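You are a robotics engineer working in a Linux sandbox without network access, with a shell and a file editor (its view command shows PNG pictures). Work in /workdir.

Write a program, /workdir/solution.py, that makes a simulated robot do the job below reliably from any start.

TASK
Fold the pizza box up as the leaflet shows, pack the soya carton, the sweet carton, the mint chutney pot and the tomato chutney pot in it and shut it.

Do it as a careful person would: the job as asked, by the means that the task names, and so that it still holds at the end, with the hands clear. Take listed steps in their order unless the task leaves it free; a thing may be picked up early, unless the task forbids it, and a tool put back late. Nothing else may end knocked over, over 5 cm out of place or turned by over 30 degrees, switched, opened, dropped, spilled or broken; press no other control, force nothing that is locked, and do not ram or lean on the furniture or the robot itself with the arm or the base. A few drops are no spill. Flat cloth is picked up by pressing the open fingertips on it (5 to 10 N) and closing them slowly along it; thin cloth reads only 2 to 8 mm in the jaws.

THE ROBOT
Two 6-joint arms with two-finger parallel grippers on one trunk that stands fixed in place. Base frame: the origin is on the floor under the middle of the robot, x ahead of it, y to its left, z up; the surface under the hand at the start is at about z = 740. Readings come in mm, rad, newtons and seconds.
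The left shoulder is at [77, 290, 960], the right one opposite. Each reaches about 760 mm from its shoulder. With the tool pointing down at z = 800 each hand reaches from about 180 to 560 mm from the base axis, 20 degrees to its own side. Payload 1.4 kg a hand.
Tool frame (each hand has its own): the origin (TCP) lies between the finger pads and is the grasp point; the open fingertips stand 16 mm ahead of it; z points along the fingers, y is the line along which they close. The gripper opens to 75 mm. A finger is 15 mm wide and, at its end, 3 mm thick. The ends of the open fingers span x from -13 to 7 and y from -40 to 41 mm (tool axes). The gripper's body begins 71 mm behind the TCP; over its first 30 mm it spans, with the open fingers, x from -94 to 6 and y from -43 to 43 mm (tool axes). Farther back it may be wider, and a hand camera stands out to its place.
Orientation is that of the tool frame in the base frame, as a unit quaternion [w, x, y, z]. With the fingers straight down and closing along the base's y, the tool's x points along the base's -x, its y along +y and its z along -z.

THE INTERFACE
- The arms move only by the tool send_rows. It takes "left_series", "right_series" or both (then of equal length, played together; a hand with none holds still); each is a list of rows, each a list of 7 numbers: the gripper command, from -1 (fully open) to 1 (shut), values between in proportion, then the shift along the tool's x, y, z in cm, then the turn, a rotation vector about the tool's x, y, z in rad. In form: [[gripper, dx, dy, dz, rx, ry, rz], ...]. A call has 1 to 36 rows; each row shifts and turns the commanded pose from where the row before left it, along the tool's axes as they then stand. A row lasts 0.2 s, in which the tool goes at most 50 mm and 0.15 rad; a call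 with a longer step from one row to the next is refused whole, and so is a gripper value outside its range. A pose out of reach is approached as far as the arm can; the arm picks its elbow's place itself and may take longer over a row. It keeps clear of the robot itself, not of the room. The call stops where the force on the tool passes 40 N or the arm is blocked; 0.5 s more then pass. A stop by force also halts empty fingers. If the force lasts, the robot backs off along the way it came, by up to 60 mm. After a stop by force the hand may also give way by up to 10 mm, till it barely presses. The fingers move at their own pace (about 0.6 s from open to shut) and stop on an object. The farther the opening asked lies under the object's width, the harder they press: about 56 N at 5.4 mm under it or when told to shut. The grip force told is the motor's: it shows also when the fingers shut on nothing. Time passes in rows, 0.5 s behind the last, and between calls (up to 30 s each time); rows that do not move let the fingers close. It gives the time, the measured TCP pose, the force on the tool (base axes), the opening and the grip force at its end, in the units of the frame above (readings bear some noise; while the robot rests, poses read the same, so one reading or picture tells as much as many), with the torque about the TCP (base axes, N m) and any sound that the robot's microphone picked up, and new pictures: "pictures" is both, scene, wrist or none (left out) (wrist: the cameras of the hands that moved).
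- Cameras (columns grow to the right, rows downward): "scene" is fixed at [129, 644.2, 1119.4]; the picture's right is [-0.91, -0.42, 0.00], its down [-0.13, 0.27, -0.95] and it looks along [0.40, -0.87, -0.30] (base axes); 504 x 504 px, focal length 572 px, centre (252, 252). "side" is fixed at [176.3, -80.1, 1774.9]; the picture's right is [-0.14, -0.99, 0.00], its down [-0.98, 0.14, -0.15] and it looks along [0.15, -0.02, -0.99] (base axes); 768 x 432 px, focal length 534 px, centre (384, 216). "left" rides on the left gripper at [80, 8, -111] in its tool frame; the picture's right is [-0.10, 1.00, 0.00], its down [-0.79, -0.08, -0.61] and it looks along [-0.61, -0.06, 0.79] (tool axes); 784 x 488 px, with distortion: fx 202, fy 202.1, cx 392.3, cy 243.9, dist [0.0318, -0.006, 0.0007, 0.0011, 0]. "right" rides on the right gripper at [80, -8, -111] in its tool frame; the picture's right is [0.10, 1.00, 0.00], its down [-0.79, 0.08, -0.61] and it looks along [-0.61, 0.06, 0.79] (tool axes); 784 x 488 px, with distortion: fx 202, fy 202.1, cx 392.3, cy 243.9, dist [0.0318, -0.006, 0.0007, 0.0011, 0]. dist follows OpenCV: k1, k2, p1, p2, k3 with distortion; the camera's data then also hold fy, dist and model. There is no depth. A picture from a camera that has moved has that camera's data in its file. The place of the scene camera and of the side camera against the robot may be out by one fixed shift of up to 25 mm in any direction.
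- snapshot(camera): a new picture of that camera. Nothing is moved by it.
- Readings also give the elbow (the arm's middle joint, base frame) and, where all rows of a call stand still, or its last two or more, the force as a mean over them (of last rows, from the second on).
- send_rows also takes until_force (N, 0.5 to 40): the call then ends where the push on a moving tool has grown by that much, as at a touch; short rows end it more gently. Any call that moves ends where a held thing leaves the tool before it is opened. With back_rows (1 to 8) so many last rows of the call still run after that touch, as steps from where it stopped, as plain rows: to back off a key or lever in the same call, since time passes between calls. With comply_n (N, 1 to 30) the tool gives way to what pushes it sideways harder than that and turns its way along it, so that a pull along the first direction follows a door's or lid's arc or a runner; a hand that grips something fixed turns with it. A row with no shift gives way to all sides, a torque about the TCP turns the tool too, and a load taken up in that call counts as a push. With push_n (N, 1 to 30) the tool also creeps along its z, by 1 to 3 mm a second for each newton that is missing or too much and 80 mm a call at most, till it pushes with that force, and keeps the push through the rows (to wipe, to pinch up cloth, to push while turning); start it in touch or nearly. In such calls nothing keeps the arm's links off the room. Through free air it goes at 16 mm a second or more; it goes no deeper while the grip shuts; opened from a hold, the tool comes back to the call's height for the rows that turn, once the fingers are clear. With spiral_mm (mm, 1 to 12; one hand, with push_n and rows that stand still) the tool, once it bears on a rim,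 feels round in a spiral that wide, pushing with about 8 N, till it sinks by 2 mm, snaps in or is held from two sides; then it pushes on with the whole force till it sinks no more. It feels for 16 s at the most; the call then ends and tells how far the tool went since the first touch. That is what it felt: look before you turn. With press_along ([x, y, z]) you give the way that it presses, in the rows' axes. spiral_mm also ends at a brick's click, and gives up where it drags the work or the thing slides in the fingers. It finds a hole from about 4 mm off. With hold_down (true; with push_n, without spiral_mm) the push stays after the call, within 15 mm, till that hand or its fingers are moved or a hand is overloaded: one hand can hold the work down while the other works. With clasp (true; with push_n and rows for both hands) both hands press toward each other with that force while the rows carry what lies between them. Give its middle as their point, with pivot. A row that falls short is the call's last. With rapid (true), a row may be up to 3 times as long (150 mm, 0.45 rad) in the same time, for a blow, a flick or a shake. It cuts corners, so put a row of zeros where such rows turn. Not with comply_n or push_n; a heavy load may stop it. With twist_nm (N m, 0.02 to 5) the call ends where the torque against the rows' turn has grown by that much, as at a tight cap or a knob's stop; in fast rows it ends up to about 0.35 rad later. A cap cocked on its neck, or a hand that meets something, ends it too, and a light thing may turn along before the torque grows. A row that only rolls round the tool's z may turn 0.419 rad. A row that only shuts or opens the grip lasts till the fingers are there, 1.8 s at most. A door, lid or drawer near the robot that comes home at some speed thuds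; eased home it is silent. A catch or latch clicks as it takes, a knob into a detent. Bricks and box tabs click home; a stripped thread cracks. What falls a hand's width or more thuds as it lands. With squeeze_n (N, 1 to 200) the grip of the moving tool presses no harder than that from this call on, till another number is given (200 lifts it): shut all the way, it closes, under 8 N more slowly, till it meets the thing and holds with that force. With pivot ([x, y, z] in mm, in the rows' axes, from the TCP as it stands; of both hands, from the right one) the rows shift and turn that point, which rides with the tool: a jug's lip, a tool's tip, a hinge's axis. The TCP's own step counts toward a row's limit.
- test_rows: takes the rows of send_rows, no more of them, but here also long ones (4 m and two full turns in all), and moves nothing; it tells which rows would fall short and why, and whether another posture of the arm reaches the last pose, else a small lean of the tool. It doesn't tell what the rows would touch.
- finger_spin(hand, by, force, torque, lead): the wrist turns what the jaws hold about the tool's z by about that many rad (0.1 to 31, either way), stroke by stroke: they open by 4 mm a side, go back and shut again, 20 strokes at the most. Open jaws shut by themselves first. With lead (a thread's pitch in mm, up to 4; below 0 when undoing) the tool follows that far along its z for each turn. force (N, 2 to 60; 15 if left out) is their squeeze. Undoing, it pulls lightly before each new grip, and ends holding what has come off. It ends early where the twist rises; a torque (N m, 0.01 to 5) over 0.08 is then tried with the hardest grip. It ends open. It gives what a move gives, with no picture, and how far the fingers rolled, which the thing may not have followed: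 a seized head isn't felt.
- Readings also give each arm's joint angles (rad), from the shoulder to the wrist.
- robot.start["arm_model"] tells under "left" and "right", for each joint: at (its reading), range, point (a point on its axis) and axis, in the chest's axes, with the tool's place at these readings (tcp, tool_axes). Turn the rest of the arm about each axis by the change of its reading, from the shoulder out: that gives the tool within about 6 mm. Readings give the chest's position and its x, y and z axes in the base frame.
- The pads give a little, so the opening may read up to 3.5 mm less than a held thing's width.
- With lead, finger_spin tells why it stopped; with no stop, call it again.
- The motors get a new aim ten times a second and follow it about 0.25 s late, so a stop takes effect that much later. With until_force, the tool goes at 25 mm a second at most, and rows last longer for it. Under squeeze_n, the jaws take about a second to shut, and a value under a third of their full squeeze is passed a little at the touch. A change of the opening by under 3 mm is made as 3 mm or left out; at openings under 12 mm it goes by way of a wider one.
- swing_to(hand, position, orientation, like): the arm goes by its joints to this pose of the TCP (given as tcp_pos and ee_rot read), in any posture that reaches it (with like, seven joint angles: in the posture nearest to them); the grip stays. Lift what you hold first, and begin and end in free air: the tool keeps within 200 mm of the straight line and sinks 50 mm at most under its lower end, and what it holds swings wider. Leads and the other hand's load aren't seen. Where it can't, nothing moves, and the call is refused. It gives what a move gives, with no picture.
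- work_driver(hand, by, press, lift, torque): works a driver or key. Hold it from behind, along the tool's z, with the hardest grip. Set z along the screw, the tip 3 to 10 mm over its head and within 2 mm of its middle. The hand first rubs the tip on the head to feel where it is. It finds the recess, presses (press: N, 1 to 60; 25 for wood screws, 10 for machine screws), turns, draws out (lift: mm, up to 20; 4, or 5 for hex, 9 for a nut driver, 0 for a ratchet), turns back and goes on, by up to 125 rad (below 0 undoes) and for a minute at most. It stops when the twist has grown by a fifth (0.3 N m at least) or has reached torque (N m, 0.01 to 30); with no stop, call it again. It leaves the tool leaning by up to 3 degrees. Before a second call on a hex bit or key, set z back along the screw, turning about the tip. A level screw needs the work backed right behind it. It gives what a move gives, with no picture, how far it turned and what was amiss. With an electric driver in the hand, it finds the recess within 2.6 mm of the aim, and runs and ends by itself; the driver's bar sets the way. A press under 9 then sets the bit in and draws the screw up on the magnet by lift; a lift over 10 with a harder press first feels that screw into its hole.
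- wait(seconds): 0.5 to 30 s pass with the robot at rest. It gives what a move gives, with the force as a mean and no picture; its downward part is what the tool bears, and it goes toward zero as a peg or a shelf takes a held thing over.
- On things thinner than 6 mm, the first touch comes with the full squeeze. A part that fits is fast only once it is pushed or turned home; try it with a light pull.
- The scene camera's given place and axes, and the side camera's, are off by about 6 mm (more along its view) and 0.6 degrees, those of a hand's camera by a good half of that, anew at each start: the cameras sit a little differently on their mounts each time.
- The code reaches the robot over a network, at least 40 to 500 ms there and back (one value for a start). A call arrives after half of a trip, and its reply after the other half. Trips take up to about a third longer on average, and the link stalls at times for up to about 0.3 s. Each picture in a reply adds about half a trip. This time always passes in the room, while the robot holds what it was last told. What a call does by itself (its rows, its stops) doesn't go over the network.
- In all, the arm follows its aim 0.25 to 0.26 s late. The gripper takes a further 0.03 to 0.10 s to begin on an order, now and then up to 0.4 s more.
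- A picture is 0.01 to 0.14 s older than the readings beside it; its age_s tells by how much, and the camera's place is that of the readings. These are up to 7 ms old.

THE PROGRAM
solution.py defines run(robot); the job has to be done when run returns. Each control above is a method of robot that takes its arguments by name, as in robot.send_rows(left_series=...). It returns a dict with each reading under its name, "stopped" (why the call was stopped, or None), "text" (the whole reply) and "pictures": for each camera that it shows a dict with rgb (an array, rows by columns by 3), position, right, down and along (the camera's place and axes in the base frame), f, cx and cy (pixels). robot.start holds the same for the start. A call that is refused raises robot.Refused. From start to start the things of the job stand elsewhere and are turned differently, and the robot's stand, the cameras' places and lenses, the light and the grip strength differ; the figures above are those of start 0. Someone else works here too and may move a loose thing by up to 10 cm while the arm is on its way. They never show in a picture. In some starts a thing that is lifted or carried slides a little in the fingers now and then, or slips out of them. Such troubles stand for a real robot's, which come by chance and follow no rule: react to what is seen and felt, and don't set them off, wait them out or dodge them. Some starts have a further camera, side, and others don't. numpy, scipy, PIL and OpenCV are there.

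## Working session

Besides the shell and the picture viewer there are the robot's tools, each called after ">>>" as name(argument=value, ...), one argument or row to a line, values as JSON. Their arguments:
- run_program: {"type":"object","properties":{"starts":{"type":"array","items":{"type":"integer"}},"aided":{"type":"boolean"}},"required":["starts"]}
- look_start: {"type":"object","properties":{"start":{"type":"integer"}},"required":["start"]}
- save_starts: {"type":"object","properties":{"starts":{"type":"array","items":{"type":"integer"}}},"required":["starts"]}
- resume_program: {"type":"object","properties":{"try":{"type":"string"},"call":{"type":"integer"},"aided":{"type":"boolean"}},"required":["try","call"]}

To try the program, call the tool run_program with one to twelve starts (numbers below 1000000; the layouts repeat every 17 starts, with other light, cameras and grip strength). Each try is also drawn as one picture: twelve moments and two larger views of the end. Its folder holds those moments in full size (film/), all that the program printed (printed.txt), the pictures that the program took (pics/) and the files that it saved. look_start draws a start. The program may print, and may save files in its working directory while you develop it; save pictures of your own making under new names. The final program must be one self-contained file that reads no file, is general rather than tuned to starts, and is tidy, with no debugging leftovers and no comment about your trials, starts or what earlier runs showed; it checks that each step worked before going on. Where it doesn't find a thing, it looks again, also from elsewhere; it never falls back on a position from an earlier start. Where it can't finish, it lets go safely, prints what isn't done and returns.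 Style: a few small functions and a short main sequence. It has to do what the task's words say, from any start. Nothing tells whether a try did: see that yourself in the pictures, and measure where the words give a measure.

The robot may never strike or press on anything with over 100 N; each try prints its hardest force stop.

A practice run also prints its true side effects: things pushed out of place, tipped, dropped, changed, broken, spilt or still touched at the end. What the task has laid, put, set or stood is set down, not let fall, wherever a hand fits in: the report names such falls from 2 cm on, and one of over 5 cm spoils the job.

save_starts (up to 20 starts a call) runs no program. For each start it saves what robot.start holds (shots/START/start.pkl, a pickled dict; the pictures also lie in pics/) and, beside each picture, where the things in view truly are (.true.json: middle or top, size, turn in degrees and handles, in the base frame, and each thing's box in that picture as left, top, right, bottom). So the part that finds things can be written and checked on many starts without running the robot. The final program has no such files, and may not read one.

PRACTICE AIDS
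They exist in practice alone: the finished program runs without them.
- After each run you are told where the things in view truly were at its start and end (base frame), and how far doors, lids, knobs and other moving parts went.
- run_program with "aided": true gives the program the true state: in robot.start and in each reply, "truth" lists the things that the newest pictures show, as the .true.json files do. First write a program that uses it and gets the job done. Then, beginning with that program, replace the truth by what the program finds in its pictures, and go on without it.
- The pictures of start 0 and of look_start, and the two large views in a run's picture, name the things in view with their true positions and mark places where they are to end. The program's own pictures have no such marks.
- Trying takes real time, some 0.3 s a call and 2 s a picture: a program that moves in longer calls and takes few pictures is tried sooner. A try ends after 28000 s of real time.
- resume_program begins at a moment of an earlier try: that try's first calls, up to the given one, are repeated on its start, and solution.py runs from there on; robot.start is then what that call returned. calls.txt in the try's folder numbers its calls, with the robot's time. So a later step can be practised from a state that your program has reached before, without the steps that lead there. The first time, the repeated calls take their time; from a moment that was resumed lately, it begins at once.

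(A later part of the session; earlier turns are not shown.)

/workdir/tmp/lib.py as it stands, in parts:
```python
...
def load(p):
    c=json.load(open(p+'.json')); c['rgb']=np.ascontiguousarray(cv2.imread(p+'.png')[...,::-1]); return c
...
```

```bash
cd /workdir && cat src/k_main.py dev/harness.py dev/all.py dev/coll.py
```

```text
# ---------------------------------------------------------------- the steps

def room(job):
    """The y up to which the table is free of the snacks and their board."""
    return min(top[1] for top in job.snacks.values()) - 72


def find_things(job):
    for arm in sorted((job.left, job.right), key=lambda arm: -SIDE[arm.hand] * arm.pose()[0][1]):
        arm.swing(arm.home)
    search_snacks(job.left, SNACKS)
    job.left.park()
    if room(job) < -70:
        raise Stuck('the board stands where the box has to be folded')
    survey(job.right, np.arange(96, 265, 6.0) - job.world.state[2])
    if job.towel is None:
        job.towel = find_towel(job.right, beside_blank(job.world))
    place_box(job.right, vec(392, -205 if room(job) < 80 else -180, 184), 16)
    places = {'right': survey(job.right, np.arange(-8, 9, 4.0))}
    job.right.park()
    places['left'] = survey(job.left, np.arange(-8, 9, 4.0))
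    job.world.join_arms(places)
    D('joined', job.world.state[:3])  #dev
    search_snacks(job.left, SNACKS)
    job.left.park()


def return_towel(job):
    """A towel that lay on the blank's edge has come along with it; it goes back to where it was."""
    if job.towel is None:
        return
    for first in (True, False, False):
        found = find_towel(job.right, (job.towel + beside_blank(job.world)) / 2 if first else job.towel)
        if found is None or np.linalg.norm(found - job.towel) < (35 if first else 28):
            break
        pin(job.left, 20, 10, down(-60, 42, -60))
        move_towel(job.right, found, job.towel)
        unpin(job.left)
    job.left.park()


def raise_sides(job):
    look(job.right)
    for side in ('side-', 'side+'):
        bend(job.left, job.right, side, 75, vec(392, np.clip(room(job) - 225, -205, -180), 184))
    job.left.park()


def turn_ears(job):
    for holder, pusher, end, name in ((job.left, job.right, 1, 'back'), (job.right, job.left, -1, 'front')):
        ears = {side: name + mark for side, mark in ((-1, ' ear-'), (1, ' ear+')) if job.world.angle(name + mark) < 45}
        if not ears:
            continue
        place_box(job.right, vec(372, np.clip(room(job) - 205, -195, -170), 187), 14)
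        job.right.park()
        for side, ear in ears.items():
            job.world.expect(ear, 20, 25)
            turn_ear(holder, pusher, side, end)
            job.world.expect(ear, 65, 26)
        job.left.park()
        look(job.right, overhead(job.right, 0, 40 * end, 230, -90 * end))
        if min(map(job.world.angle, ears.values())) < 45:
            raise Stuck(f'a {name} ear does not stay turned in')


def raise_front(job):
    if job.world.angle('front') < 25:
        place_box(job.right, ROLLING_PLACE - np.clip(60 - room(job), 0, 48) * EY)
        for crease, angle, doubt in (('front', 35, 15), ('top', 10, 5), ('inner', 10, 5)):
            job.world.expect(crease, angle, doubt)
        lift_front(job.right, job.left)
        job.left.park()
        look(job.right)
    if job.world.angle('front') < 25:
        raise Stuck('the front wall does not rise')


def double_front(job):
    place_box(job.right, ROLLING_PLACE)
    hold = pinch_side(job.right, 1, -1, 91)
    job.right.move(hold._replace(force=-20 * EZ))
    roll_front(job.left)
    if not pinch_roll(job.left):
        raise Stuck('the front wall does not roll over')
    for crease in ('front', 'top', 'inner', 'front ear+', 'front ear-', 'side+', 'side-'):
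        job.world.expect(crease, 89.6, 0.5)
    job.right.follow(hold)
    job.right.withdraw(45, TABLE + 100)
    job.right.park()


def lock_front(job):
    if job.world.angle('front') < 75:
        double_front(job)
    elif not job.clicks:
        come_down(job.left, (60, -88.2, 25), down(0, 5), 45)
        if not pinch_roll(job.left):
            raise Stuck('the front wall is not in the jaws')
    if not job.clicks:
        pull_box(job.left, PACKING_PLACE + 3 * EZ)
        press_tabs(job.left)
        job.left.park()
    if not job.clicks:
        raise Stuck('the tabs do not click home')
    look(job.right)


def crease_lid(job):
    place_box(job.right, PACKING_PLACE, 16)
    for crease, least in (('wing-', 86), ('wing+', 86), ('flap', 88)):
        bend(job.left, job.right, crease, least, PACKING_PLACE)
    job.left.park()


def raise_back(job):
    if job.world.angle('back') < 15:
        place_box(job.right, PACKING_PLACE)
        job.right.park()
        job.world.expect('back', 30, 13)
        job.world.expect('lid', 3, 4)
        lift_lid(job.left, job.right)
        job.right.park()
        look(job.left)
    if job.world.angle('back') < 15:
        raise Stuck('the back wall does not rise')


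def pack_snacks(job):
    for _ in range(8):
        picture = look(job.left)
        snack = next((snack for snack in SNACKS if not is_packed(job.left, snack, picture)), None)
        if snack is None:
            return
        pack_snack(job.left, snack)
    raise Stuck(f'the {snack.name} could not be packed')


def shut_lid(job):
    tuck_lid(job.left, job.right)
    job.left.park()
    for crease in ('back', 'lid', 'flap', 'wing+', 'wing-'):
        job.world.expect(crease, 90, 4)
    look(job.right)
    job.right.park()


STEPS = (('find the blank and the snacks', find_things), ('put the towel back', return_towel),
         ('raise the sides', raise_sides), ('turn the ears in', turn_ears),
         ('raise the front wall', raise_front), ('roll and lock the front wall', lock_front),
         ("crease the lid's wings and flap", crease_lid), ('raise the back wall', raise_back),
         ('pack the snacks', pack_snacks), ('shut the lid', shut_lid))


def clear_hands(job):
    """Both hands let go of the box and go home; one that is stopped on its way tries again after the other."""
    for arm in (job.left, job.right) * 2:
        if np.linalg.norm(arm.pose()[0] - arm.home.p) > 30:
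            try:
                arm.withdraw(min(OPEN, arm.width + 25), TABLE + 110)
                arm.park()
                arm.swing(arm.home)
            except Stuck as mishap:
                print(f'On its way home, {mishap}.')


def persist(job, step):
    """Does a step; after a mishap it clears the hands, looks at the box again and goes on from what it sees."""
    for last in (False, False, False, True):
        try:
            return step(job)
        except Stuck as mishap:
            D('MISHAP', mishap); cp('m%d' % SPY.n)  #dev
            if last or step in NO_RETRY:
                raise
            clear_hands(job)
            if step is not find_things:
                arm = job.left if job.world.angle('back') > 10 else job.right
                look(arm)
                arm.park()


def run(robot):
    job = Job(robot)
    for done, (_, step) in enumerate(STEPS):
        try:
            persist(job, step)
        except Stuck as mishap:
            print(f'Stopped, because {mishap}. Not done: ' + '; '.join(what for what, _ in STEPS[done:]) + '.')
            break
    clear_hands(job)
NO_RETRY = ()  #dev

import pickle
np.set_printoptions(precision=1, suppress=True, linewidth=170)
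AB={'right side':'side+','left side':'side-','right front ear':'fe+','left front ear':'fe-','right back ear':'be+','left back ear':'be-','front wall':'front','wall top':'top','inner wall':'inner','back wall':'back','right lid wing':'w+','left lid wing':'w-','lid flap':'flap'}
def who():
    import sys; f=sys._getframe(); o=[]
    while f: o.append(f.f_code.co_name); f=f.f_back
    return [n for n in o if n not in('who','note','f','call','move','follow')][:3]
class Spy:
    def __init__(s,robot): s.r=robot; s.start=robot.start; s.Refused=robot.Refused; s.n=0; s.T={}; s.seen={}; s.near=99; s.cps={}; s.log=[]; s.job=None; s.note({k:v for k,v in robot.start.items() if 'hand' not in k})
    def note(s,r):
        for t in r.get('truth') or []: s.T[t['name'].replace('pizza box ','')]=t
        s.log.append(dict(n=s.n,cmd=s.job and {a.hand:(a.command,a.force,a.at,a.slack[0]) for a in(s.job.left,s.job.right)},box=s.job and s.job.world.state[:3].copy(),fn=who(),r={k:v for k,v in r.items() if k not in('pictures','text','arm_model')}))
        for k,v in r.items():
            if not (k.startswith(('left_','right_','chest','stop')) or 'allow a turn' in k or k in('t','text','truth','pictures','arm_model','taken')): print('  ##',s.n,k,':',str(v)[:160])
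        if r.get('stopped'): print('  ## stopped',s.n,r['stopped'][11:90])
    def __getattr__(s,name):
        def f(**k):
            r=getattr(s.r,name)(**k); s.n+=1; s.note(r); return r
        return f
    def news(s):
        o=''
        for n,t in s.T.items():
            if 'now' in t and abs(s.seen.get(n,0)-t['now'])>=.8: s.seen[n]=t['now']; o+=f" {AB.get(n,n)}={t['now']:.0f}"
        b=s.T.get('pizza box')
        if b:
            v=np.r_[b['centre'][:2],b['centre'][2]-741,b['yaw']%360,b['tilt']]
            if abs(v-s.seen.get('box',0)).max()>1.3: s.seen['box']=v; o+=' box(%s)'%','.join('%.0f'%a for a in v)
        if s.near<20: o+=f' near{s.near:.0f}'
        s.near=99; return o
SPY=None
def D(*a,quiet=False):
    if not (quiet and QUIET): print(SPY.n,*[round(float(x),1) if isinstance(x,(float,np.floating)) else x for x in a],SPY.news())
QUIET=True
def check_hands(arm,q):
    o=arm.job.left if arm.hand=='right' else arm.job.right; a,b=arm.pose(q),o.pose(o.meant)
    if np.linalg.norm(a[0]-b[0])<330:
        d=cKDTree(cloud(o.hand,*b,1-o.jaws/37.5)).query(cloud(arm.hand,*a,1-arm.jaws/37.5),distance_upper_bound=60)[0].min(); SPY.near=min(SPY.near,d)
        if d<5: print(f'  ## hands {d:.0f}',arm.hand,a[0])
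def cp(name):
    j=SPY.job; SPY.cps[name]=(SPY.n,pickle.dumps(dict(n=SPY.n,T=SPY.T,seen=SPY.seen,world=j.world.__dict__,snacks={k.name:v for k,v in j.snacks.items()},
        extra={k:v for k,v in j.__dict__.items() if k not in('robot','reply','world','left','right','snacks')},reply={k:v for k,v in j.reply.items() if k.startswith(('left','right'))},arms={a.hand:{k:v for k,v in a.__dict__.items() if k not in('job','world','home')} for a in(j.left,j.right)})))
def truepose(arm):
    W=arm.world; pic=arm.picture(); g=W.camera_at_box(pic,W.state)
    ch,_,sup=match_box(pic,g,np.diag(vec(8,8,8,.04,.04,.04)**2),W.angles,W.doubts,W.card_limit(pic)); pc,C=nudged(g,ch)
    m,M=nudged(pic['mount'],W.state[SLOTS[arm.hand]][-6:]); R=C@M.T; return pc-R@m,R,sum(sup.values())
def peek(cam='side'):
    SPY.snapshot(camera=cam); D('peek')
def run(robot):
    global SPY
    SPY=Spy(robot); st=STATE and min(map(pickle.loads,STATE),key=lambda s:sum(np.abs(vec(*s['reply'][k])-robot.start.get(k,0)).sum() for k in('left_tcp_pos','right_tcp_pos')))
    if st: SPY.start={**st['reply'],**robot.start}
    j=SPY.job=Job(SPY)
    if st:
        SPY.n=st['n']; SPY.T={**st['T'],**SPY.T}; SPY.seen=st['seen']; j.world.__dict__.update(st['world']); j.__dict__.update(st['extra'])
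        j.snacks={k:st['snacks'][k.name] for k in SNACKS if k.name in st.get('snacks',{})}
        for a in(j.left,j.right): a.__dict__.update(st['arms'][a.hand])
    try: experiment(j)
    except Exception:
        import traceback,sys; e=sys.exc_info(); print('EXC',repr(e[1])[:150],[f'{f.name}:{f.lineno}' for f in traceback.extract_tb(e[2])][1:])
    try: D('end t=%.0f'%j.reply.get('t',0)); cp('end'); pickle.dump(SPY.cps,open('cps.pkl','wb')); pickle.dump(SPY.log,open('log.pkl','wb'))
    except Exception as e: print('TAIL',repr(e)[:200])
    print('\n'*3000+' '*3000)
NEW=set()

def true_item(snack):
    t=SPY.T.get(snack.name)
    return '' if not t else 'T(%.0f,%.0f,%.0f,%.0f t%.0f)'%(*t['centre'][:2],t['foot_top_z'][1],t['yaw']%180,t['tilt'])
LAST=99
def experiment(j):
    for i,(what,step) in enumerate(STEPS):
        if i<getattr(j,'done',0) or i>LAST: continue
        persist(j,step); j.done=i+1; D('=== %d'%i,what,'t=%.0f'%j.reply['t']); cp('s%d'%i)
from scipy.spatial import cKDTree
def hand_cloud(h,w):
    P=[]
    for H in np.arange(0,81,5.):
        x0=-5-H if H<=53 else max(-99,-58-(H-53)*2.3); t=3+min(H,62)*.31
        for x in np.linspace(x0,7,int((7-x0)/6)+2):
            tt=3+(t-3)*np.clip((x-x0)/25+H/100,0,1)
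            for s in(1,-1): P+=[(x,s*w/2,16-H),(x,s*(w/2+tt),16-H)]
    for x in np.linspace(-94,6,13):
        for y in np.linspace(-45,45,12): P+=[(x,y,-71),(x,y,-101)]
    for z in np.arange(-100,-215,-8):
        for a in np.arange(0,6.28,.3): r=30 if z>-140 else 40; P.append((-44+r*np.cos(a),r*np.sin(a),z))
    for x in np.arange(-10,80,6): P.append((x,8*SIDE[h],-122))
    for d in np.random.default_rng(0).normal(size=(40,3)): P.append([88,8*SIDE[h],-118]+15*d/np.linalg.norm(d))
    return np.array(P)
CLOUD={}
def cloud(h,p,R,g):
    w=round(37.5*(1-g)/15)*15
    if (h,w) not in CLOUD: CLOUD[h,w]=hand_cloud(h,w)
    return p+CLOUD[h,w]@R.T
```

```bash
cd /workdir && S=start0 ./sm 84 4; S=start6 ./sm 84 4; S=start1 ./sm 84 5; S=start13 ./sm 84 7; S=start12 ./sm 84 7
```

```text
084_start0
300 ==4 t647|307 L front=42 @383,-171,186|321 roll [-151 59] 0 front=51 s+=91 fe+=88 @376,-173,186|322 roll [-125 70] 0 front=67 top=2|323 roll [-104 77] 0 front=81 fe+=89 inner=2|324 roll [-83 82] 0 front=91 top=10 inner=8|325 roll [-68 81] -1 top=28 fe+=97 inner=13|326 roll [-55 69] -3 top=52 fe+=98 fe-=98|327 roll [-50 53] -4 s-=87 top=77 fe+=97 fe-=99|328 roll [-54 37] -5 s-=92 top=98 fe+=90 fe-=95 inner=18|329 roll [-62 28] -5 top=99 fe-=93 inner=36|330 roll [-70 20] -4 fe-=92 inner=56|331 roll [-72 18] -2 front=89 s-=91 top=97 fe-=90 inner=61|333 jam [59 -84 18] 18 30 front=90 s-=89 top=84 inner=80|336 jam [58 -84 18] 17 40 top=80 fe-=91 inner=85|340 pinch [58 -88 7] 8 35 top=71 fe-=90 inner=109| ## 352 heard : click, click| ## stopped 352 row 1 (left hand): the force on the tool passed its limit at 40 N (the readings|352 MISHAP stopped in row 1 (left hand): the force on the tool passed its limit at 40 N (the readings are from|On its way home, the left hand cannot reach [250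 420 985].|On its way home, the left hand cannot reach [250 420 985].| ## 357 right hand out of reach, approached as far as the arm can : row 10 (row 10: the arm would meet the oth|EXC Stopped('the right hand fell short') ['experiment:1820', 'persist:1712', 'look:824', 'picture:750', 'trave|358 end t=742 near14|

084_start6
243 ==4 t524|250 L @398,-167,186|258 roll [-152 57] 0 s+=90 fe+=87 front=51|259 roll [-125 68] 0 fe+=88 front=66 top=2|260 roll [-104 75] 0 front=81 inner=2|261 roll [-85 79] 0 fe+=90 front=91 top=10 inner=7|262 roll [-71 78] -1 fe+=98 top=28 inner=13 fe-=94|263 roll [-60 69] -3 fe+=103 top=45 inner=18 fe-=98|264 roll [-55 54] -4 fe+=100 top=71 inner=19 fe-=99|265 roll [-58 39] -5 fe+=94 top=94 inner=22 fe-=95|266 roll [-65 25] -5 fe+=92 top=98 inner=46 fe-=93|267 roll [-71 17] -4 fe+=91 inner=59 fe-=92|268 roll [-71 16] -2 fe+=90 front=90 top=97 inner=60 s-=91 fe-=90|270 jam [59 -83 16] 19 34 top=86 inner=77 s-=89|273 jam [59 -83 12] 18 33 top=78 inner=88|277 pinch [59 -87 4] 8 37 top=70 inner=110| ## 288 heard : click, click| ## stopped 288 row 1 (left hand): the force on the tool passed its limit at 40 N (the readings|288 MISHAP stopped in row 1 (left hand): the force on the tool passed its limit at 40 N (the readings are from|On its way home, the left hand cannot reach [250 420 985].|On its way home, the left hand cannot reach [250 420 985].| ## 293 right hand out of reach, approached as far as the arm can : row 10 (row 10: the arm would meet the oth|EXC Stopped('the right hand fell short') ['experiment:1820', 'persist:1712', 'look:824', 'picture:750', 'trave|294 end t=614 near8|

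084_start1
298 ==5 t643|312 edge 27 57 7 w-=48 near14|324 peak 77/-1 81/-1 86/0 102/4 124/2 151/1 167/0 6 w-=169|328 L wing-:91 w-=91|342 edge 27 51 7 w+=42 near10|355 peak 70/0 81/0 89/0 92/3 99/3 117/2 143/0 166/-2 6 w+=162 near15|359 L wing+:91 w+=87|379 edge 27 58 8 flap=45|391 peak 84/0 100/2 116/2 131/2 145/2 161/1 3 flap=160 w-=90|395 L flap:84 flap=83|412 peak 98/3 127/1 151/-1 166/-1 3 flap=164|416 L flap:90 flap=89|417 ==6 t859|432 up|433 lifted 2 lid=9|440 L back:24 lid:-3 lid=-2|440 ==7 t904|441 L|441 measure soya None 0.06 T(434,197,780,86 t0)|442 measure soya [433 196 776 85] 0.39 T(434,197,780,86 t0)|449 grasp 51 9|451 measure soya [405 -139 832 95] 0.33 T(409,-130,836,95 t1) back=22|451 over slid [1 -11 -1] 51|463 down [-1 -0 0]|466 L|466 measure soya [405 -127 774 95] 0.69 T(409,-122,775,96 t0)|466 measure sweet None 0.00 T(513,191,772,86 t0)|467 measure sweet [511 183 767 85] 0.61 T(513,191,772,86 t0)|478 grasp 0 46|481 L|481 measure soya [406 -127 774 95] 0.69 T(409,-122,775,96 t0)|481 measure sweet None 0.00 T(450,184,772,91 t0)|482 measure sweet [454 185 776 89] 0.44 T(450,184,772,91 t0)|483 measure sweet [448 177 768 90] 0.54 T(450,184,772,91 t0)|487 grasp 41 6|489 measure sweet [338 -155 827 5] 0.41 T(335,-152,830,5 t1)|489 over slid [3 0 -0] 41|499 down [-0 -0 1]|502 L|502 measure soya [405 -127 774 95] 0.68 T(409,-122,775,96 t0)|502 measure sweet [327 -159 765 5] 0.68 T(331,-154,767,5 t0)|502 measure mint None -0.00 T(282,206,778,86 t0)|503 measure mint [281 200 773 3] 0.76 T(282,206,778,86 t0)|510 grasp 43 10|512 measure mint [353 -71 837 -1] 0.67 T(352,-68,839,1 t0)|512 over slid [-0 -0 0] 43|521 down [-0 0 1]|524 L|524 measure soya [405 -128 773 95] 0.67 T(409,-122,775,96 t0)|524 measure sweet [327 -159 766 4] 0.66 T(331,-154,767,5 t0)|524 measure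 mint [349 -74 765 1] 0.73 T(350,-67,773,0 t0)|524 measure tomat None 0.02 T(357,202,778,86 t0)|525 measure tomat [357 195 772 4] 0.71 T(357,202,778,86 t0)|528 grasp 43 9|530 measure tomat None 0.28 T(319,-105,840,34 t0)|530 over slid [0 0 0] 43|543 down [0 1 -1]|546 L @366,-102,186|546 measure soya [403 -127 774 95] 0.69 T(407,-122,775,96 t0)|546 measure sweet [325 -159 766 4] 0.67 T(329,-153,767,5 t0)|546 measure mint [347 -73 767 2] 0.72 T(349,-66,773,0 t0)|546 measure tomat [317 -110 766 2] 0.77 T(320,-102,773,33 t0)|546 ==8 t1086|555 lid [-4 -19 117] lid=59|556 horn [17 -79 43] inner=90 flap=96|557 lid [-4 -32 78] lid=80 flap=104|558 horn out flap=96|559 pressed [-2 -38 51] w+=88 lid=91 flap=89|563 L back:89 lid:89 flap:90 wing+:90 wing-:90 be+=87 back=52 w+=87 lid=53|564 ==9 t1129|564 end t=1129|

084_start13
409 ==7 t909|410 L|410 measure soya None 0.09 T(381,186,780,79 t0)|411 measure soya [378 185 778 77] 0.49 T(381,186,780,79 t0)|416 grasp 51 7|418 measure soya [408 -135 833 93] 0.39 T(417,-126,836,94 t1) back=25|418 over slid [0 -8 -2] 51|436 down [1 -0 1]|439 L|439 measure soya [411 -127 771 94] 0.89 T(419,-120,775,95 t0)|439 measure sweet None 0.00 T(459,171,772,79 t0)|440 measure sweet [453 162 767 78] 0.63 T(459,171,772,79 t0)|446 grasp 41 12|448 measure sweet [340 -151 829 3] 0.51 T(343,-147,832,4 t1)|448 over slid [3 0 -0] 41|458 down [1 0 -1]|461 L|461 measure soya [410 -127 771 94] 0.88 T(419,-120,775,95 t0)|461 measure sweet [330 -153 763 4] 0.86 T(340,-147,767,5 t0)|461 measure mint None -0.00 T(231,216,778,79 t0)|462 measure mint [225 211 773 1] 0.78 T(231,216,778,79 t0)| ## 464 left hand out of reach, approached as far as the arm can : row 3 (row 3: the arm would meet the robot'|465 MISHAP the left hand fell short|470 L|472 L|472 measure soya [411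 -127 770 94] 0.88 T(419,-120,775,95 t0)|472 measure sweet [331 -152 763 4] 0.87 T(340,-147,767,5 t0)|472 measure mint None -0.00 T(231,216,778,79 t0)|473 measure mint [226 211 774 2] 0.95 T(231,216,778,79 t0)| ## 475 left hand out of reach, approached as far as the arm can : row 3 (row 3: the arm would meet the robot'|476 MISHAP the left hand fell short|481 L|483 L|483 measure soya [411 -127 770 94] 0.88 T(419,-120,775,95 t0)|483 measure sweet [331 -153 763 4] 0.85 T(340,-147,767,5 t0)|483 measure mint None -0.00 T(231,216,778,79 t0)|484 measure mint [225 210 773 -0] 0.94 T(231,216,778,79 t0)| ## 486 left hand out of reach, approached as far as the arm can : row 3 (row 3: the arm would meet the robot'|487 MISHAP the left hand fell short|492 L|494 L|494 measure soya [412 -127 770 94] 0.88 T(419,-120,775,95 t0)|494 measure sweet [331 -152 764 4] 0.87 T(340,-147,767,5 t0)|494 measure mint None -0.00 T(231,216,778,79 t0)|495 measure mint [225 210 773 1] 0.96 T(231,216,778,79 t0)| ## 497 left hand out of reach, approached as far as the arm can : row 3 (row 3: the arm would meet the robot'|498 MISHAP the left hand fell short|EXC Stopped('the left hand fell short') ['experiment:1820', 'persist:1704', 'pack_snacks:1668', 'pack_snack:14|498 end t=1127|

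084_start12
498 ==7 t966|499 L|499 measure soya None 0.13 T(425,301,780,63 t0)|500 measure soya [387 299 779 67] 0.28 T(425,301,780,63 t0)|501 measure soya [419 294 777 62] 0.26 T(425,301,780,63 t0)|502 measure soya [394 309 771 73] 0.32 T(425,301,780,63 t0)|503 measure soya [394 316 764 66] 0.33 T(425,301,780,63 t0)|510 grasp 30 11|513 L|513 measure soya None 0.11 T(437,299,780,63 t0)|514 measure soya [432 291 777 63] 0.44 T(437,299,780,63 t0)|515 measure soya [409 277 777 153] 0.30 T(437,299,780,63 t0)|516 measure soya [435 294 777 62] 0.55 T(437,299,780,63 t0)|517 measure soya [409 277 777 154] 0.29 T(437,299,780,63 t0)|518 measure soya [435 295 778 62] 0.55 T(437,299,780,63 t0)|518 MISHAP the soya carton was not found|523 L back=23|525 L|525 measure soya None 0.11 T(437,299,780,63 t0)|526 measure soya [409 278 776 153] 0.29 T(437,299,780,63 t0)|527 measure soya [435 295 778 62] 0.55 T(437,299,780,63 t0)|528 measure soya [409 278 776 153] 0.29 T(437,299,780,63 t0)|529 measure soya [435 295 778 62] 0.54 T(437,299,780,63 t0)|530 measure soya [411 279 771 151] 0.30 T(437,299,780,63 t0)|530 MISHAP the soya carton was not found|535 L|537 L|537 measure soya None 0.12 T(437,299,780,63 t0)|538 measure soya [435 295 778 62] 0.48 T(437,299,780,63 t0)|539 measure soya [393 292 785 63] 0.29 T(437,299,780,63 t0)|540 measure soya [433 292 777 63] 0.41 T(437,299,780,63 t0)|541 measure soya [409 278 776 153] 0.29 T(437,299,780,63 t0)|542 measure soya [435 294 778 62] 0.53 T(437,299,780,63 t0)|542 MISHAP the soya carton was not found|547 L|549 L|549 measure soya None 0.12 T(437,299,780,63 t0)|550 measure soya [412 278 775 162] 0.28 T(437,299,780,63 t0)|551 measure soya [435 295 778 62] 0.48 T(437,299,780,63 t0)|552 measure soya [409 277 777 154] 0.29 T(437,299,780,63 t0)|553 measure soya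 [435 295 778 62] 0.57 T(437,299,780,63 t0)|554 measure soya [410 277 776 153] 0.29 T(437,299,780,63 t0)|554 MISHAP the soya carton was not found|EXC Stuck('the soya carton was not found') ['experiment:1820', 'persist:1704', 'pack_snacks:1668', 'pack_snack|554 end t=1144|
```

```bash
cd /workdir && S=start11 ./sm 84 5; S=start4 ./sm 84 5;  ls runs | tail -12; ls runs/084_start1
```

```text
084_start11
370 ==5 t726|390 edge 27 53 9 w-=46 near14|403 peak 78/0 83/0 89/1 107/4 138/-1 169/-3 6 w-=169|407 L wing-:90 w-=89|430 edge 27 52 8 w+=43 near10|443 peak 77/-1 86/0 88/0 91/3 98/3 112/3 135/2 161/0 6 w+=156 near15|447 L wing+:85 w+=82|467 edge 27 55 9 flap=44|478 peak 82/1 95/4 115/4 136/3 156/2 165/1 3 flap=160|482 L flap:22 flap=84|502 peak 109/6 141/-2 162/-3 3 flap=159|506 L flap:1 flap=89|522 edge 1 34 0|531 edge 1 34 0|536 L flap:9|557 edge 1 34 0|570 edge 1 35 0|575 L flap:9|594 edge 1 34 0|606 edge 1 35 0|611 L flap:11|624 edge 1 35 0|636 edge 1 34 0|641 L flap:10|641 MISHAP the flap panel does not stay up|650 L|668 peak 103/0 129/-2 149/-4 155/-5 5 w+=149|672 L wing+:86 w+=83|689 edge 1 35 0|700 edge 1 34 0|705 L flap:10|724 edge 1 34 0|736 edge 1 34 0|741 L flap:9|757 edge 1 35 0|770 edge 1 33 0|775 L flap:9|785 edge 1 35 0|795 edge 1 36 0|800 L flap:11|823 edge 1 36 0|832 edge 1 36 0|837 L flap:9|851 edge 1 36 0|861 edge 1 35 0|866 L flap:9|866 MISHAP the flap panel does not stay up|875 L|897 peak 102/3 128/1 146/-1 153/-2 153/-2 153/-2 152/-2 152/-1 153/-1 153/-1 12 w+=145|901 L wing+:86 w+=83|915 edge 1 34 0 @377,-103,186|926 edge 1 36 0|931 L flap:10|947 edge 1 37 0|956 edge 1 36 0|961 L flap:10|975 edge 1 34 0|986 edge 1 34 0|991 L flap:11|1009 edge 1 37 0|1019 edge 1 35 0|1024 L flap:10|1040 edge 1 35 0|1049 edge 1 35 0|1054 L flap:11|1071 edge 1 35 0|1080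 edge 1 35 0|1085 L flap:11|1085 MISHAP the flap panel does not stay up|1094 L|1116 peak 96/3 118/2 136/0 148/-1 148/-1 148/-1 148/0 149/0 149/0 150/1 12 w+=142 flap=84|1120 L wing+:86 w+=83|1133 edge 1 36 0|1146 edge 1 35 0|1151 L flap:8|1173 edge 1 34 0|1185 edge 1 35 0|1190 L flap:12|1203 edge 1 36 0|1215 edge 1 35 0|1220 L flap:11|1232 edge 1 34 0|1243 edge 1 35 0|1248 L flap:8|1266 edge 1 34 0|1276 edge 1 35 0|1281 L flap:9|1296 edge 1 36 0|1308 edge 1 36 0|1313 L flap:8|1313 MISHAP the flap panel does not stay up|EXC Stuck('the flap panel does not stay up') ['experiment:1820', 'persist:1704', 'crease_lid:1645', 'bend:1050|1313 end t=2322|

084_start4
330 ==5 t716|349 edge 1 36 0|359 edge 27 57 8 w-=49 near15|371 peak 77/0 81/0 87/1 104/5 132/0 164/-2 6 w-=166|375 L wing-:88 w-=88|393 edge 1 36 0 w+=1|405 edge 27 50 7 w+=41 near10|419 peak 68/0 82/0 91/2 97/2 108/1 120/1 133/1 150/-1 157/-2 5 w+=150 near14|423 L wing+:84 w+=80|445 peak 97/1 121/0 140/-2 154/-2 157/-2 161/-3 6 w+=155|449 L wing+:90 w+=87|465 edge 27 60 9 flap=46|477 peak 85/1 103/3 120/2 138/1 154/0 165/0 3 flap=162|481 L flap:88 flap=87|482 ==6 t992|489 L s-=90 @378,-108,182|503 up @375,-107,180|504 lifted 2 w+=88 lid=8|511 L back:24 lid:1 w+=87 lid=-1|511 ==7 t1060|512 L|512 measure soya None 0.07 T(332,220,780,2 t0)|513 measure soya [314 225 777 3] 0.81 T(332,220,780,2 t0)|518 grasp 51 6|520 measure soya [404 -125 838 91] 0.54 T(395,-132,837,90 t0) back=24|520 over slid [-0 -0 -1] 51|With the soya carton: the left hand cannot reach [362 -27 924].|525 L|525 measure soya None 0.07 T(337,220,780,3 t0)|526 measure soya [319 224 777 4] 0.78 T(337,220,780,3 t0)|535 grasp 51 12|537 measure soya [407 -128 834 92] 0.52 T(399,-135,836,91 t1)|537 over slid [0 -1 -5] 51|With the soya carton: the left hand cannot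 reach [363 -27 924].|542 L|542 measure soya None 0.06 T(333,222,780,4 t0)|543 measure soya [315 227 777 5] 0.80 T(333,222,780,4 t0)|550 grasp 51 7|552 measure soya [405 -126 838 92] 0.53 T(398,-133,838,91 t0)|552 over slid [-0 0 -2] 51|With the soya carton: the left hand cannot reach [363 -27 924].|557 L|557 measure soya None 0.07 T(328,225,780,4 t0)|558 measure soya [310 229 777 5] 0.78 T(328,225,780,4 t0)|569 grasp 51 7|571 measure soya [404 -127 838 92] 0.54 T(395,-134,837,91 t1)|571 over slid [-0 -0 -1] 51|With the soya carton: the left hand cannot reach [363 -27 924].|587 L|587 measure soya None 0.07 T(333,227,780,5 t0)|588 measure soya [314 232 777 5] 0.80 T(333,227,780,5 t0)|594 grasp 51 12|With the soya carton: the left hand cannot reach [405 -124 837].|600 L|600 measure soya None 0.07 T(327,230,780,5 t0)|601 measure soya [325 208 777 6] 0.76 T(342,203,780,5 t0)|602 measure soya [325 208 777 6] 0.74 T(342,203,780,5 t0)|607 grasp 51 12|609 measure soya [402 -131 834 92] 0.49 T(405,-138,836,91 t1)|609 over slid [0 -3 -2] 51|610 L|611 measure soya [409 -132 829 92] 0.34 T(411,-135,833,91 t1)|611 over slid [0 -6 -8] 51|620 down [1 0 0]|623 L|623 measure soya [403 -125 773 91] 0.79 T(414,-130,775,90 t0)|623 measure sweet None 0.00 T(329,299,772,2 t0)|624 measure sweet [309 305 769 3] 0.86 T(329,299,772,2 t0)|632 grasp 41 5|634 measure sweet [327 -148 831 1] 0.65 T(331,-153,833,179 t0)|634 over slid [-1 -0 -3] 41|With the sweet carton: the left hand cannot reach [363 -27 924].|639 L|639 measure soya [404 -124 771 91] 0.79 T(414,-130,775,90 t0)|639 measure sweet None 0.00 T(322,299,772,2 t0)|640 measure sweet [302 305 769 3] 0.85 T(322,299,772,2 t0)|648 grasp 41 9|650 measure sweet [325 -147 832 1] 0.60 T(329,-153,835,0 t1)|650 over slid [-1 -0 -4] 41|659 down [-0 0 1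]|661 MISHAP the sweet carton could not be packed|666 L|668 L|668 measure soya [405 -124 772 91] 0.80 T(414,-130,775,90 t0)|668 measure sweet [328 -149 763 2] 0.78 T(338,-152,767,0 t0)|668 measure mint None 0.00 T(339,67,778,2 t0)|669 measure mint [321 70 774 2] 0.90 T(339,67,778,2 t0)|676 grasp 44 9|678 measure mint [356 -62 841 1] 0.61 T(369,-69,842,95 t1)|678 over slid [0 0 0] 44|689 down [0 0 -0]|692 L|692 measure soya [403 -125 773 91] 0.77 T(414,-130,775,90 t0)|692 measure sweet [326 -150 765 2] 0.75 T(338,-152,767,0 t0)|692 measure mint [355 -67 768 2] 0.82 T(367,-71,773,94 t0)|692 measure tomat None 0.02 T(341,122,778,11 t0)|693 measure tomat [323 124 773 3] 0.82 T(341,122,778,11 t0)|694 measure tomat [323 125 774 0] 0.96 T(341,122,778,11 t0)|698 grasp 44 8|700 measure tomat [311 -100 834 2] 0.68 T(326,-104,837,164 t0)|700 over slid [-1 -2 -1] 44|707 down [-0 -1 -0]|710 L s+=89|710 measure soya [403 -125 772 91] 0.79 T(413,-130,775,90 t0)|710 measure sweet [326 -150 764 1] 0.74 T(337,-152,767,0 t0)|710 measure mint [354 -67 768 4] 0.78 T(366,-70,773,94 t0)|710 measure tomat [313 -102 768 1] 0.83 T(325,-104,773,163 t0)|710 ==8 t1453|721 lid [0 -20 114] fe+=91 top=89 lid=60|722 horn [19 -79 43] fe+=90 flap=97|723 lid [-0 -36 73] w+=88 lid=83 flap=103|724 horn out flap=94|725 pressed [2 -39 48] lid=92 flap=88|729 L back:89 lid:84 flap:91 wing+:90 wing-:90 be+=90 back=90 be-=90|730 ==9 t1500|730 end t=1500|
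083_start31
083_start5
083_start7
084_start0
084_start1
084_start11
084_start12
084_start13
084_start14
084_start4
084_start6
084_start8
calls.txt
cps.pkl
film
film.png
log.pkl
pics
printed.txt
solution.py
```

```bash
cd /workdir && cat lg; cat tmp/lib.py; grep -l "pressed" runs/*/printed.txt; for f in $(grep -l "pressed" runs/*/printed.txt); do echo $f; grep -A4 -B5 pressed $f | cut -c1-150; done
```

```text
#!/usr/bin/env python3
# lg run start from to hand creases...
exec(open('/workdir/tmp/lib.py').read())
run,st,a,b=map(int,sys.argv[1:5]); h={'r':'right','l':'left'}[sys.argv[5]]; want=sys.argv[6:]
AB={'right side':'side+','left side':'side-','right front ear':'fe+','left front ear':'fe-','right back ear':'be+','left back ear':'be-','front wall':'front','wall top':'top','inner wall':'inner','back wall':'back','right lid wing':'w+','left lid wing':'w-','lid flap':'flap'}
d=f'runs/{run:03d}_start{st}'; L=pickle.load(open(d+'/log.pkl','rb')); j=restore(run,'end',f'start{st}'); W=j.world; T={}; prev=None; OFF=vec(*eval(os.environ.get('OFF','0,0,0')))
for e in L:
    r=e['r']
    for t in r.get('truth') or []: n=t['name'].replace('pizza box ',''); T[AB.get(n,n)]=t
    if e['n']<=a and prev and prev['fn'][-1]=='look' and e['fn'][-1]!='look': B=T['pizza box']; OFF=e['box']-vec(*B['centre'][:2],B['yaw']%360)
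    prev=e
    if a<=e['n']<=b and h+'_tcp_pos' in r and (os.environ.get('ALL') or e['fn'][0] not in('settle','travel')):
        arm=getattr(j,h); j.reply=r; cmd,arm.force,arm.at,sl=e['cmd'][h]; arm.slack[0]=sl; p,R=arm.pose(); w=r[h+'_gripper_width']; B=T['pizza box']; A=rz(B['yaw']+OFF[2]); o=vec(*B['centre'][:2],740)+vec(*OFF[:2],0)
        f=lambda v:','.join('%.0f'%x for x in v).replace('-0','0')
        tips=' '.join(f(t) for t in sorted(((p+R@(TIP+k*w/2*EY)-o)@A for k in (-1,1)),key=lambda t:np.hypot(t[0],t[1]))) if os.environ.get('TWO') else f((p+R@TIP-o)@A)
        print(e['n'],e['fn'][e['fn'][0] in('stand','travel','bear_down')][:6],tips,'L',f(np.degrees(np.arcsin(-(A.T@R)[:2,2]))),'w%.0f g%.0f'%(w,r[h+'_grip_force']),'F',f(-vec(*r[h+'_force'])@A),'B',f([*B['centre'][:2],B['yaw']%360,B['tilt']]),*['%.0f'%T[n]['now'] if n in T else '?' for n in want])
import glob,json,pickle,time,sys,os
os.chdir('/workdir')
for f in sorted(glob.glob('/workdir/src/[a-z]_*.py')): exec(compile(open(f).read(),f,'exec'))
np.set_printoptions(precision=1,suppress=True,linewidth=170)
def load(p):
    c=json.load(open(p+'.json')); c['rgb']=np.ascontiguousarray(cv2.imread(p+'.png')[...,::-1]); return c
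def draw(W,pic,pose=None):
    im=np.ascontiguousarray(pic['rgb'][...,::-1]); pose=pose or W.camera_at_box(pic,W.state)
    for u in project(pic,pose,silhouette(W.angles,pose[0])[2]):
        if np.isfinite(u).all(): cv2.circle(im,tuple((u*8).round().astype(int)),5,(255,0,0),-1,cv2.LINE_AA,3)
    return im
def D(*a,**k): pass
def check_hands(*a): pass
class Mock:
    def __init__(s,r): s.start=r
def restore(run,name,suf=''):
    d=glob.glob(f'runs/{run:03d}_*{suf}')[0]; st=pickle.loads(pickle.load(open(d+'/cps.pkl','rb'))[name][1]); j=Job(Mock(st['reply'])); j.world.__dict__.update(st['world']); j.__dict__.update(st['extra'])
    for a in(j.left,j.right): a.__dict__.update(st['arms'][a.hand])
    j.snacks={k:st['snacks'][k.name] for k in SNACKS if k.name in st.get('snacks',{})}; j.T=st['T']
    return j
NEW=set()
def true_item(s): return ''
runs/083_start2/printed.txt
runs/083_start3/printed.txt
runs/084_start1/printed.txt
runs/084_start4/printed.txt
runs/083_start2/printed.txt
636 === 8 pack the snacks t=1246 
646 lid [  2.5 -18.3 109.4]  fe+=91 w+=87 top=83 lid=63 w-=87 inner=96
647 horn [ 17.5 -76.9  43.6]  fe+=90 flap=98
648 lid [  1.9 -32.8  70.6]  lid=84 flap=104
649 horn out  lid=82 flap=95
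650 pressed [  1.6 -38.   52.5]  side+=89 lid=90 flap=90
654 look 320/336 [353.  -78.6 183.6] back:88 lid:85 flap:89 wing+:90 wing-:90  be+=90 back=90
655 === 9 shut the lid t=1292 
655 end t=1292 

runs/083_start3/printed.txt
620 === 8 pack the snacks t=1149 
628 lid [ -2.7 -18.3 114.7]  front=90 fe-=91 w+=87 lid=61 w-=87
629 horn [ 17.1 -78.6  45.5]  front=89 fe-=90 flap=96
630 lid [ -3.5 -34.7  75.5]  lid=81 flap=104
631 horn out  flap=96
632 pressed [ -2.  -38.3  51.1]  lid=92 flap=89
636 look 364/362 [360.7 -78.2 181.6] back:87 lid:85 flap:91 wing+:90 wing-:90  be+=90 back=90
637 === 9 shut the lid t=1192 
637 end t=1192 

runs/084_start1/printed.txt
546 === 8 pack the snacks t=1086 
555 lid [ -4.  -19.2 117.1]  lid=59
556 horn [ 17.2 -79.2  43. ]  inner=90 flap=96
557 lid [ -4.8 -32.7  78.6]  lid=80 flap=104
558 horn out  flap=96
559 pressed [ -2.7 -38.1  51.7]  w+=88 lid=91 flap=89
563 look 214/104 [ 355.5 -101.2  184.6] back:89 lid:89 flap:90 wing+:90 wing-:90  be+=87 back=52 w+=87 lid=53
564 === 9 shut the lid t=1129 
564 end t=1129 

runs/084_start4/printed.txt
710 === 8 pack the snacks t=1453 
721 lid [  0.9 -20.3 114.5]  fe+=91 top=89 lid=60
722 horn [ 19.5 -79.   43.1]  fe+=90 flap=97
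723 lid [ -0.1 -36.8  73.1]  w+=88 lid=83 flap=103
724 horn out  flap=94
725 pressed [  2.6 -39.3  48.9]  lid=92 flap=88
729 look 405/408 [355.1 -98.  181.3] back:89 lid:84 flap:91 wing+:90 wing-:90  be+=90 back=90 be-=90
730 === 9 shut the lid t=1500 
730 end t=1500 
```

```bash
cd /workdir && tail -12 runs/084_start1/calls.txt | cut -c1-200; ls runs/084_start1/film runs/084_start1/pics | tail -30; python3 - <<'E'
import pickle
for d in ('084_start1','084_start4','083_start3'):
    L=pickle.load(open(f'runs/{d}/log.pkl','rb'))
    print(d)
    for e in L[-16:]:
        T={t['name'].replace('pizza box ',''):t for t in e['r'].get('truth') or []}
        print(e['n'],e['fn'][:2],'%.1f'%e['r'].get('t',0),{k:T[k]['now'] for k in ('back wall','lid','lid flap','right lid wing','left lid wing') if k in T})
E
```

```text
553 1098.0 s send_rows
554 1102.8 s send_rows
555 1106.2 s send_rows
556 1108.7 s send_rows
557 1111.1 s send_rows
558 1114.0 s send_rows
559 1115.6 s send_rows
560 1117.0 s send_rows
561 1118.8 s send_rows
562 1122.2 s send_rows
563 1124.6 s send_rows
564 1129.4 s send_rows
504_left.json
504_left.png
519_left.json
519_left.png
520_left.json
520_left.png
535_left.json
535_left.png
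536_left.json
536_left.png
537_left.json
537_left.png
543_left.json
543_left.png
557_left.json
557_left.png
558_left.json
558_left.png
567_left.json
567_left.png
579_left.json
579_left.png
580_left.json
580_left.png
586_left.json
586_left.png
602_left.json
602_left.png
620_right.json
620_right.png
084_start1
549 ['send', 'settle'] 1093.1 {'lid flap': 89.0}
550 ['send', 'settle'] 1093.9 {'lid flap': 89.0}
551 ['send', 'tuck_lid'] 1095.3 {'lid flap': 89.0}
552 ['send', 'travel'] 1096.8 {'lid': -1.5, 'lid flap': 89.0, 'right lid wing': 87.0}
553 ['send', 'tuck_lid'] 1098.0 {'lid': -1.5, 'lid flap': 89.0, 'left lid wing': 90.0}
554 ['send', 'tuck_lid'] 1102.8 {'lid': 7.9, 'lid flap': 89.0, 'right lid wing': 87.0, 'left lid wing': 90.0}
555 ['send', 'tuck_lid'] 1106.2 {'lid': 59.1, 'lid flap': 89.0, 'right lid wing': 87.2, 'left lid wing': 90.0}
556 ['send', 'tuck_lid'] 1108.7 {'lid': 59.1, 'lid flap': 96.2, 'right lid wing': 87.2, 'left lid wing': 90.0}
557 ['send', 'tuck_lid'] 1111.1 {'lid': 79.9, 'lid flap': 103.9, 'right lid wing': 87.6, 'left lid wing': 90.0}
558 ['send', 'tuck_lid'] 1114.0 {'lid': 79.5, 'lid flap': 96.1, 'right lid wing': 87.6, 'left lid wing': 90.0}
559 ['send', 'tuck_lid'] 1115.6 {'lid': 90.9, 'lid flap': 89.4, 'right lid wing': 87.9, 'left lid wing': 90.0}
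560 ['send', 'unpin'] 1117.0 {'lid': 90.3, 'lid flap': 89.5, 'right lid wing': 87.8, 'left lid wing': 90.0}
561 ['send', 'unpin'] 1118.8 {'lid': 59.3, 'lid flap': 89.3, 'right lid wing': 87.1, 'left lid wing': 90.0}
562 ['send', 'travel'] 1122.2 {'back wall': 80.4, 'lid': 59.3, 'lid flap': 89.3, 'right lid wing': 87.1, 'left lid wing': 90.0}
563 ['send', 'travel'] 1124.6 {'back wall': 52.2, 'lid': 52.6, 'lid flap': 89.3, 'right lid wing': 87.0, 'left lid wing': 90.0}
564 ['send', 'travel'] 1129.4 {'back wall': 52.2, 'lid': 52.6, 'lid flap': 89.3, 'right lid wing': 87.0, 'left lid wing': 90.0}
084_start4
715 ['send', 'settle'] 1461.0 {'lid flap': 86.5, 'right lid wing': 86.7}
716 ['send', 'come_down'] 1462.2 {'lid flap': 86.5}
717 ['send', 'tuck_lid'] 1463.8 {'lid flap': 86.5}
718 ['send', 'travel'] 1465.4 {'lid': -1.1, 'lid flap': 86.5, 'right lid wing': 86.7}
719 ['send', 'tuck_lid'] 1466.7 {'lid': -1.1, 'lid flap': 86.5, 'right lid wing': 86.7}
720 ['send', 'tuck_lid'] 1471.5 {'lid': 8.1, 'lid flap': 86.5, 'right lid wing': 86.7, 'left lid wing': 87.7}
721 ['send', 'tuck_lid'] 1475.2 {'lid': 60.4, 'lid flap': 86.5, 'right lid wing': 87.2, 'left lid wing': 87.7}
722 ['send', 'tuck_lid'] 1477.7 {'lid': 60.4, 'lid flap': 97.3, 'right lid wing': 87.2, 'left lid wing': 87.7}
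723 ['send', 'tuck_lid'] 1480.3 {'lid': 82.8, 'lid flap': 103.0, 'right lid wing': 87.6, 'left lid wing': 87.8}
724 ['send', 'tuck_lid'] 1483.3 {'lid': 82.0, 'lid flap': 94.3, 'right lid wing': 87.6, 'left lid wing': 87.8}
725 ['send', 'tuck_lid'] 1485.0 {'lid': 91.8, 'lid flap': 88.5, 'right lid wing': 87.9, 'left lid wing': 87.9}
726 ['send', 'unpin'] 1486.5 {'lid': 91.7, 'lid flap': 88.6, 'right lid wing': 87.9, 'left lid wing': 87.9}
727 ['send', 'unpin'] 1488.6 {'lid': 91.7, 'lid flap': 88.6, 'right lid wing': 87.9}
728 ['send', 'travel'] 1491.9 {'back wall': 90.4, 'lid': 91.7, 'lid flap': 88.6, 'right lid wing': 87.9, 'left lid wing': 87.9}
729 ['send', 'travel'] 1494.6 {'back wall': 90.4, 'lid': 91.7, 'right lid wing': 87.9, 'left lid wing': 87.9}
730 ['send', 'travel'] 1499.7 {'back wall': 90.4, 'lid': 91.7, 'right lid wing': 87.9, 'left lid wing': 87.9}
083_start3
622 ['settle', 'come_down'] 1154.1 {'lid flap': 87.8}
623 ['come_down', 'tuck_lid'] 1155.3 {'lid flap': 87.8}
624 ['tuck_lid', 'shut_lid'] 1156.7 {'lid flap': 87.8}
625 ['travel', 'tuck_lid'] 1158.7 {'lid': -1.4, 'lid flap': 87.8, 'right lid wing': 82.6}
626 ['tuck_lid', 'shut_lid'] 1159.9 {'lid': -1.4, 'lid flap': 87.8, 'left lid wing': 86.0}
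627 ['tuck_lid', 'shut_lid'] 1164.6 {'lid': 7.5, 'lid flap': 87.8, 'right lid wing': 82.6, 'left lid wing': 85.9}
628 ['tuck_lid', 'shut_lid'] 1168.2 {'lid': 60.6, 'lid flap': 87.8, 'right lid wing': 87.3, 'left lid wing': 87.3}
629 ['tuck_lid', 'shut_lid'] 1170.6 {'lid': 60.7, 'lid flap': 95.5, 'right lid wing': 87.3, 'left lid wing': 87.3}
630 ['tuck_lid', 'shut_lid'] 1173.1 {'lid': 81.2, 'lid flap': 103.8, 'right lid wing': 87.6, 'left lid wing': 87.6}
631 ['tuck_lid', 'shut_lid'] 1176.0 {'lid': 81.0, 'lid flap': 95.7, 'right lid wing': 87.6, 'left lid wing': 87.6}
632 ['tuck_lid', 'shut_lid'] 1177.6 {'lid': 91.7, 'lid flap': 88.6, 'right lid wing': 87.9, 'left lid wing': 87.9}
633 ['unpin', 'tuck_lid'] 1179.1 {'lid': 91.7, 'lid flap': 88.6, 'right lid wing': 87.9, 'left lid wing': 87.9}
634 ['unpin', 'tuck_lid'] 1180.9 {'back wall': 90.5, 'lid': 91.7, 'lid flap': 88.6, 'right lid wing': 87.9}
635 ['travel', 'park'] 1184.1 {'back wall': 90.5, 'lid': 91.7, 'lid flap': 88.6, 'right lid wing': 87.9, 'left lid wing': 87.9}
636 ['travel', 'picture'] 1186.8 {'back wall': 90.5, 'lid': 91.7, 'right lid wing': 87.9, 'left lid wing': 87.9}
637 ['travel', 'park'] 1192.3 {'back wall': 90.5, 'lid': 91.7, 'right lid wing': 87.9}
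```

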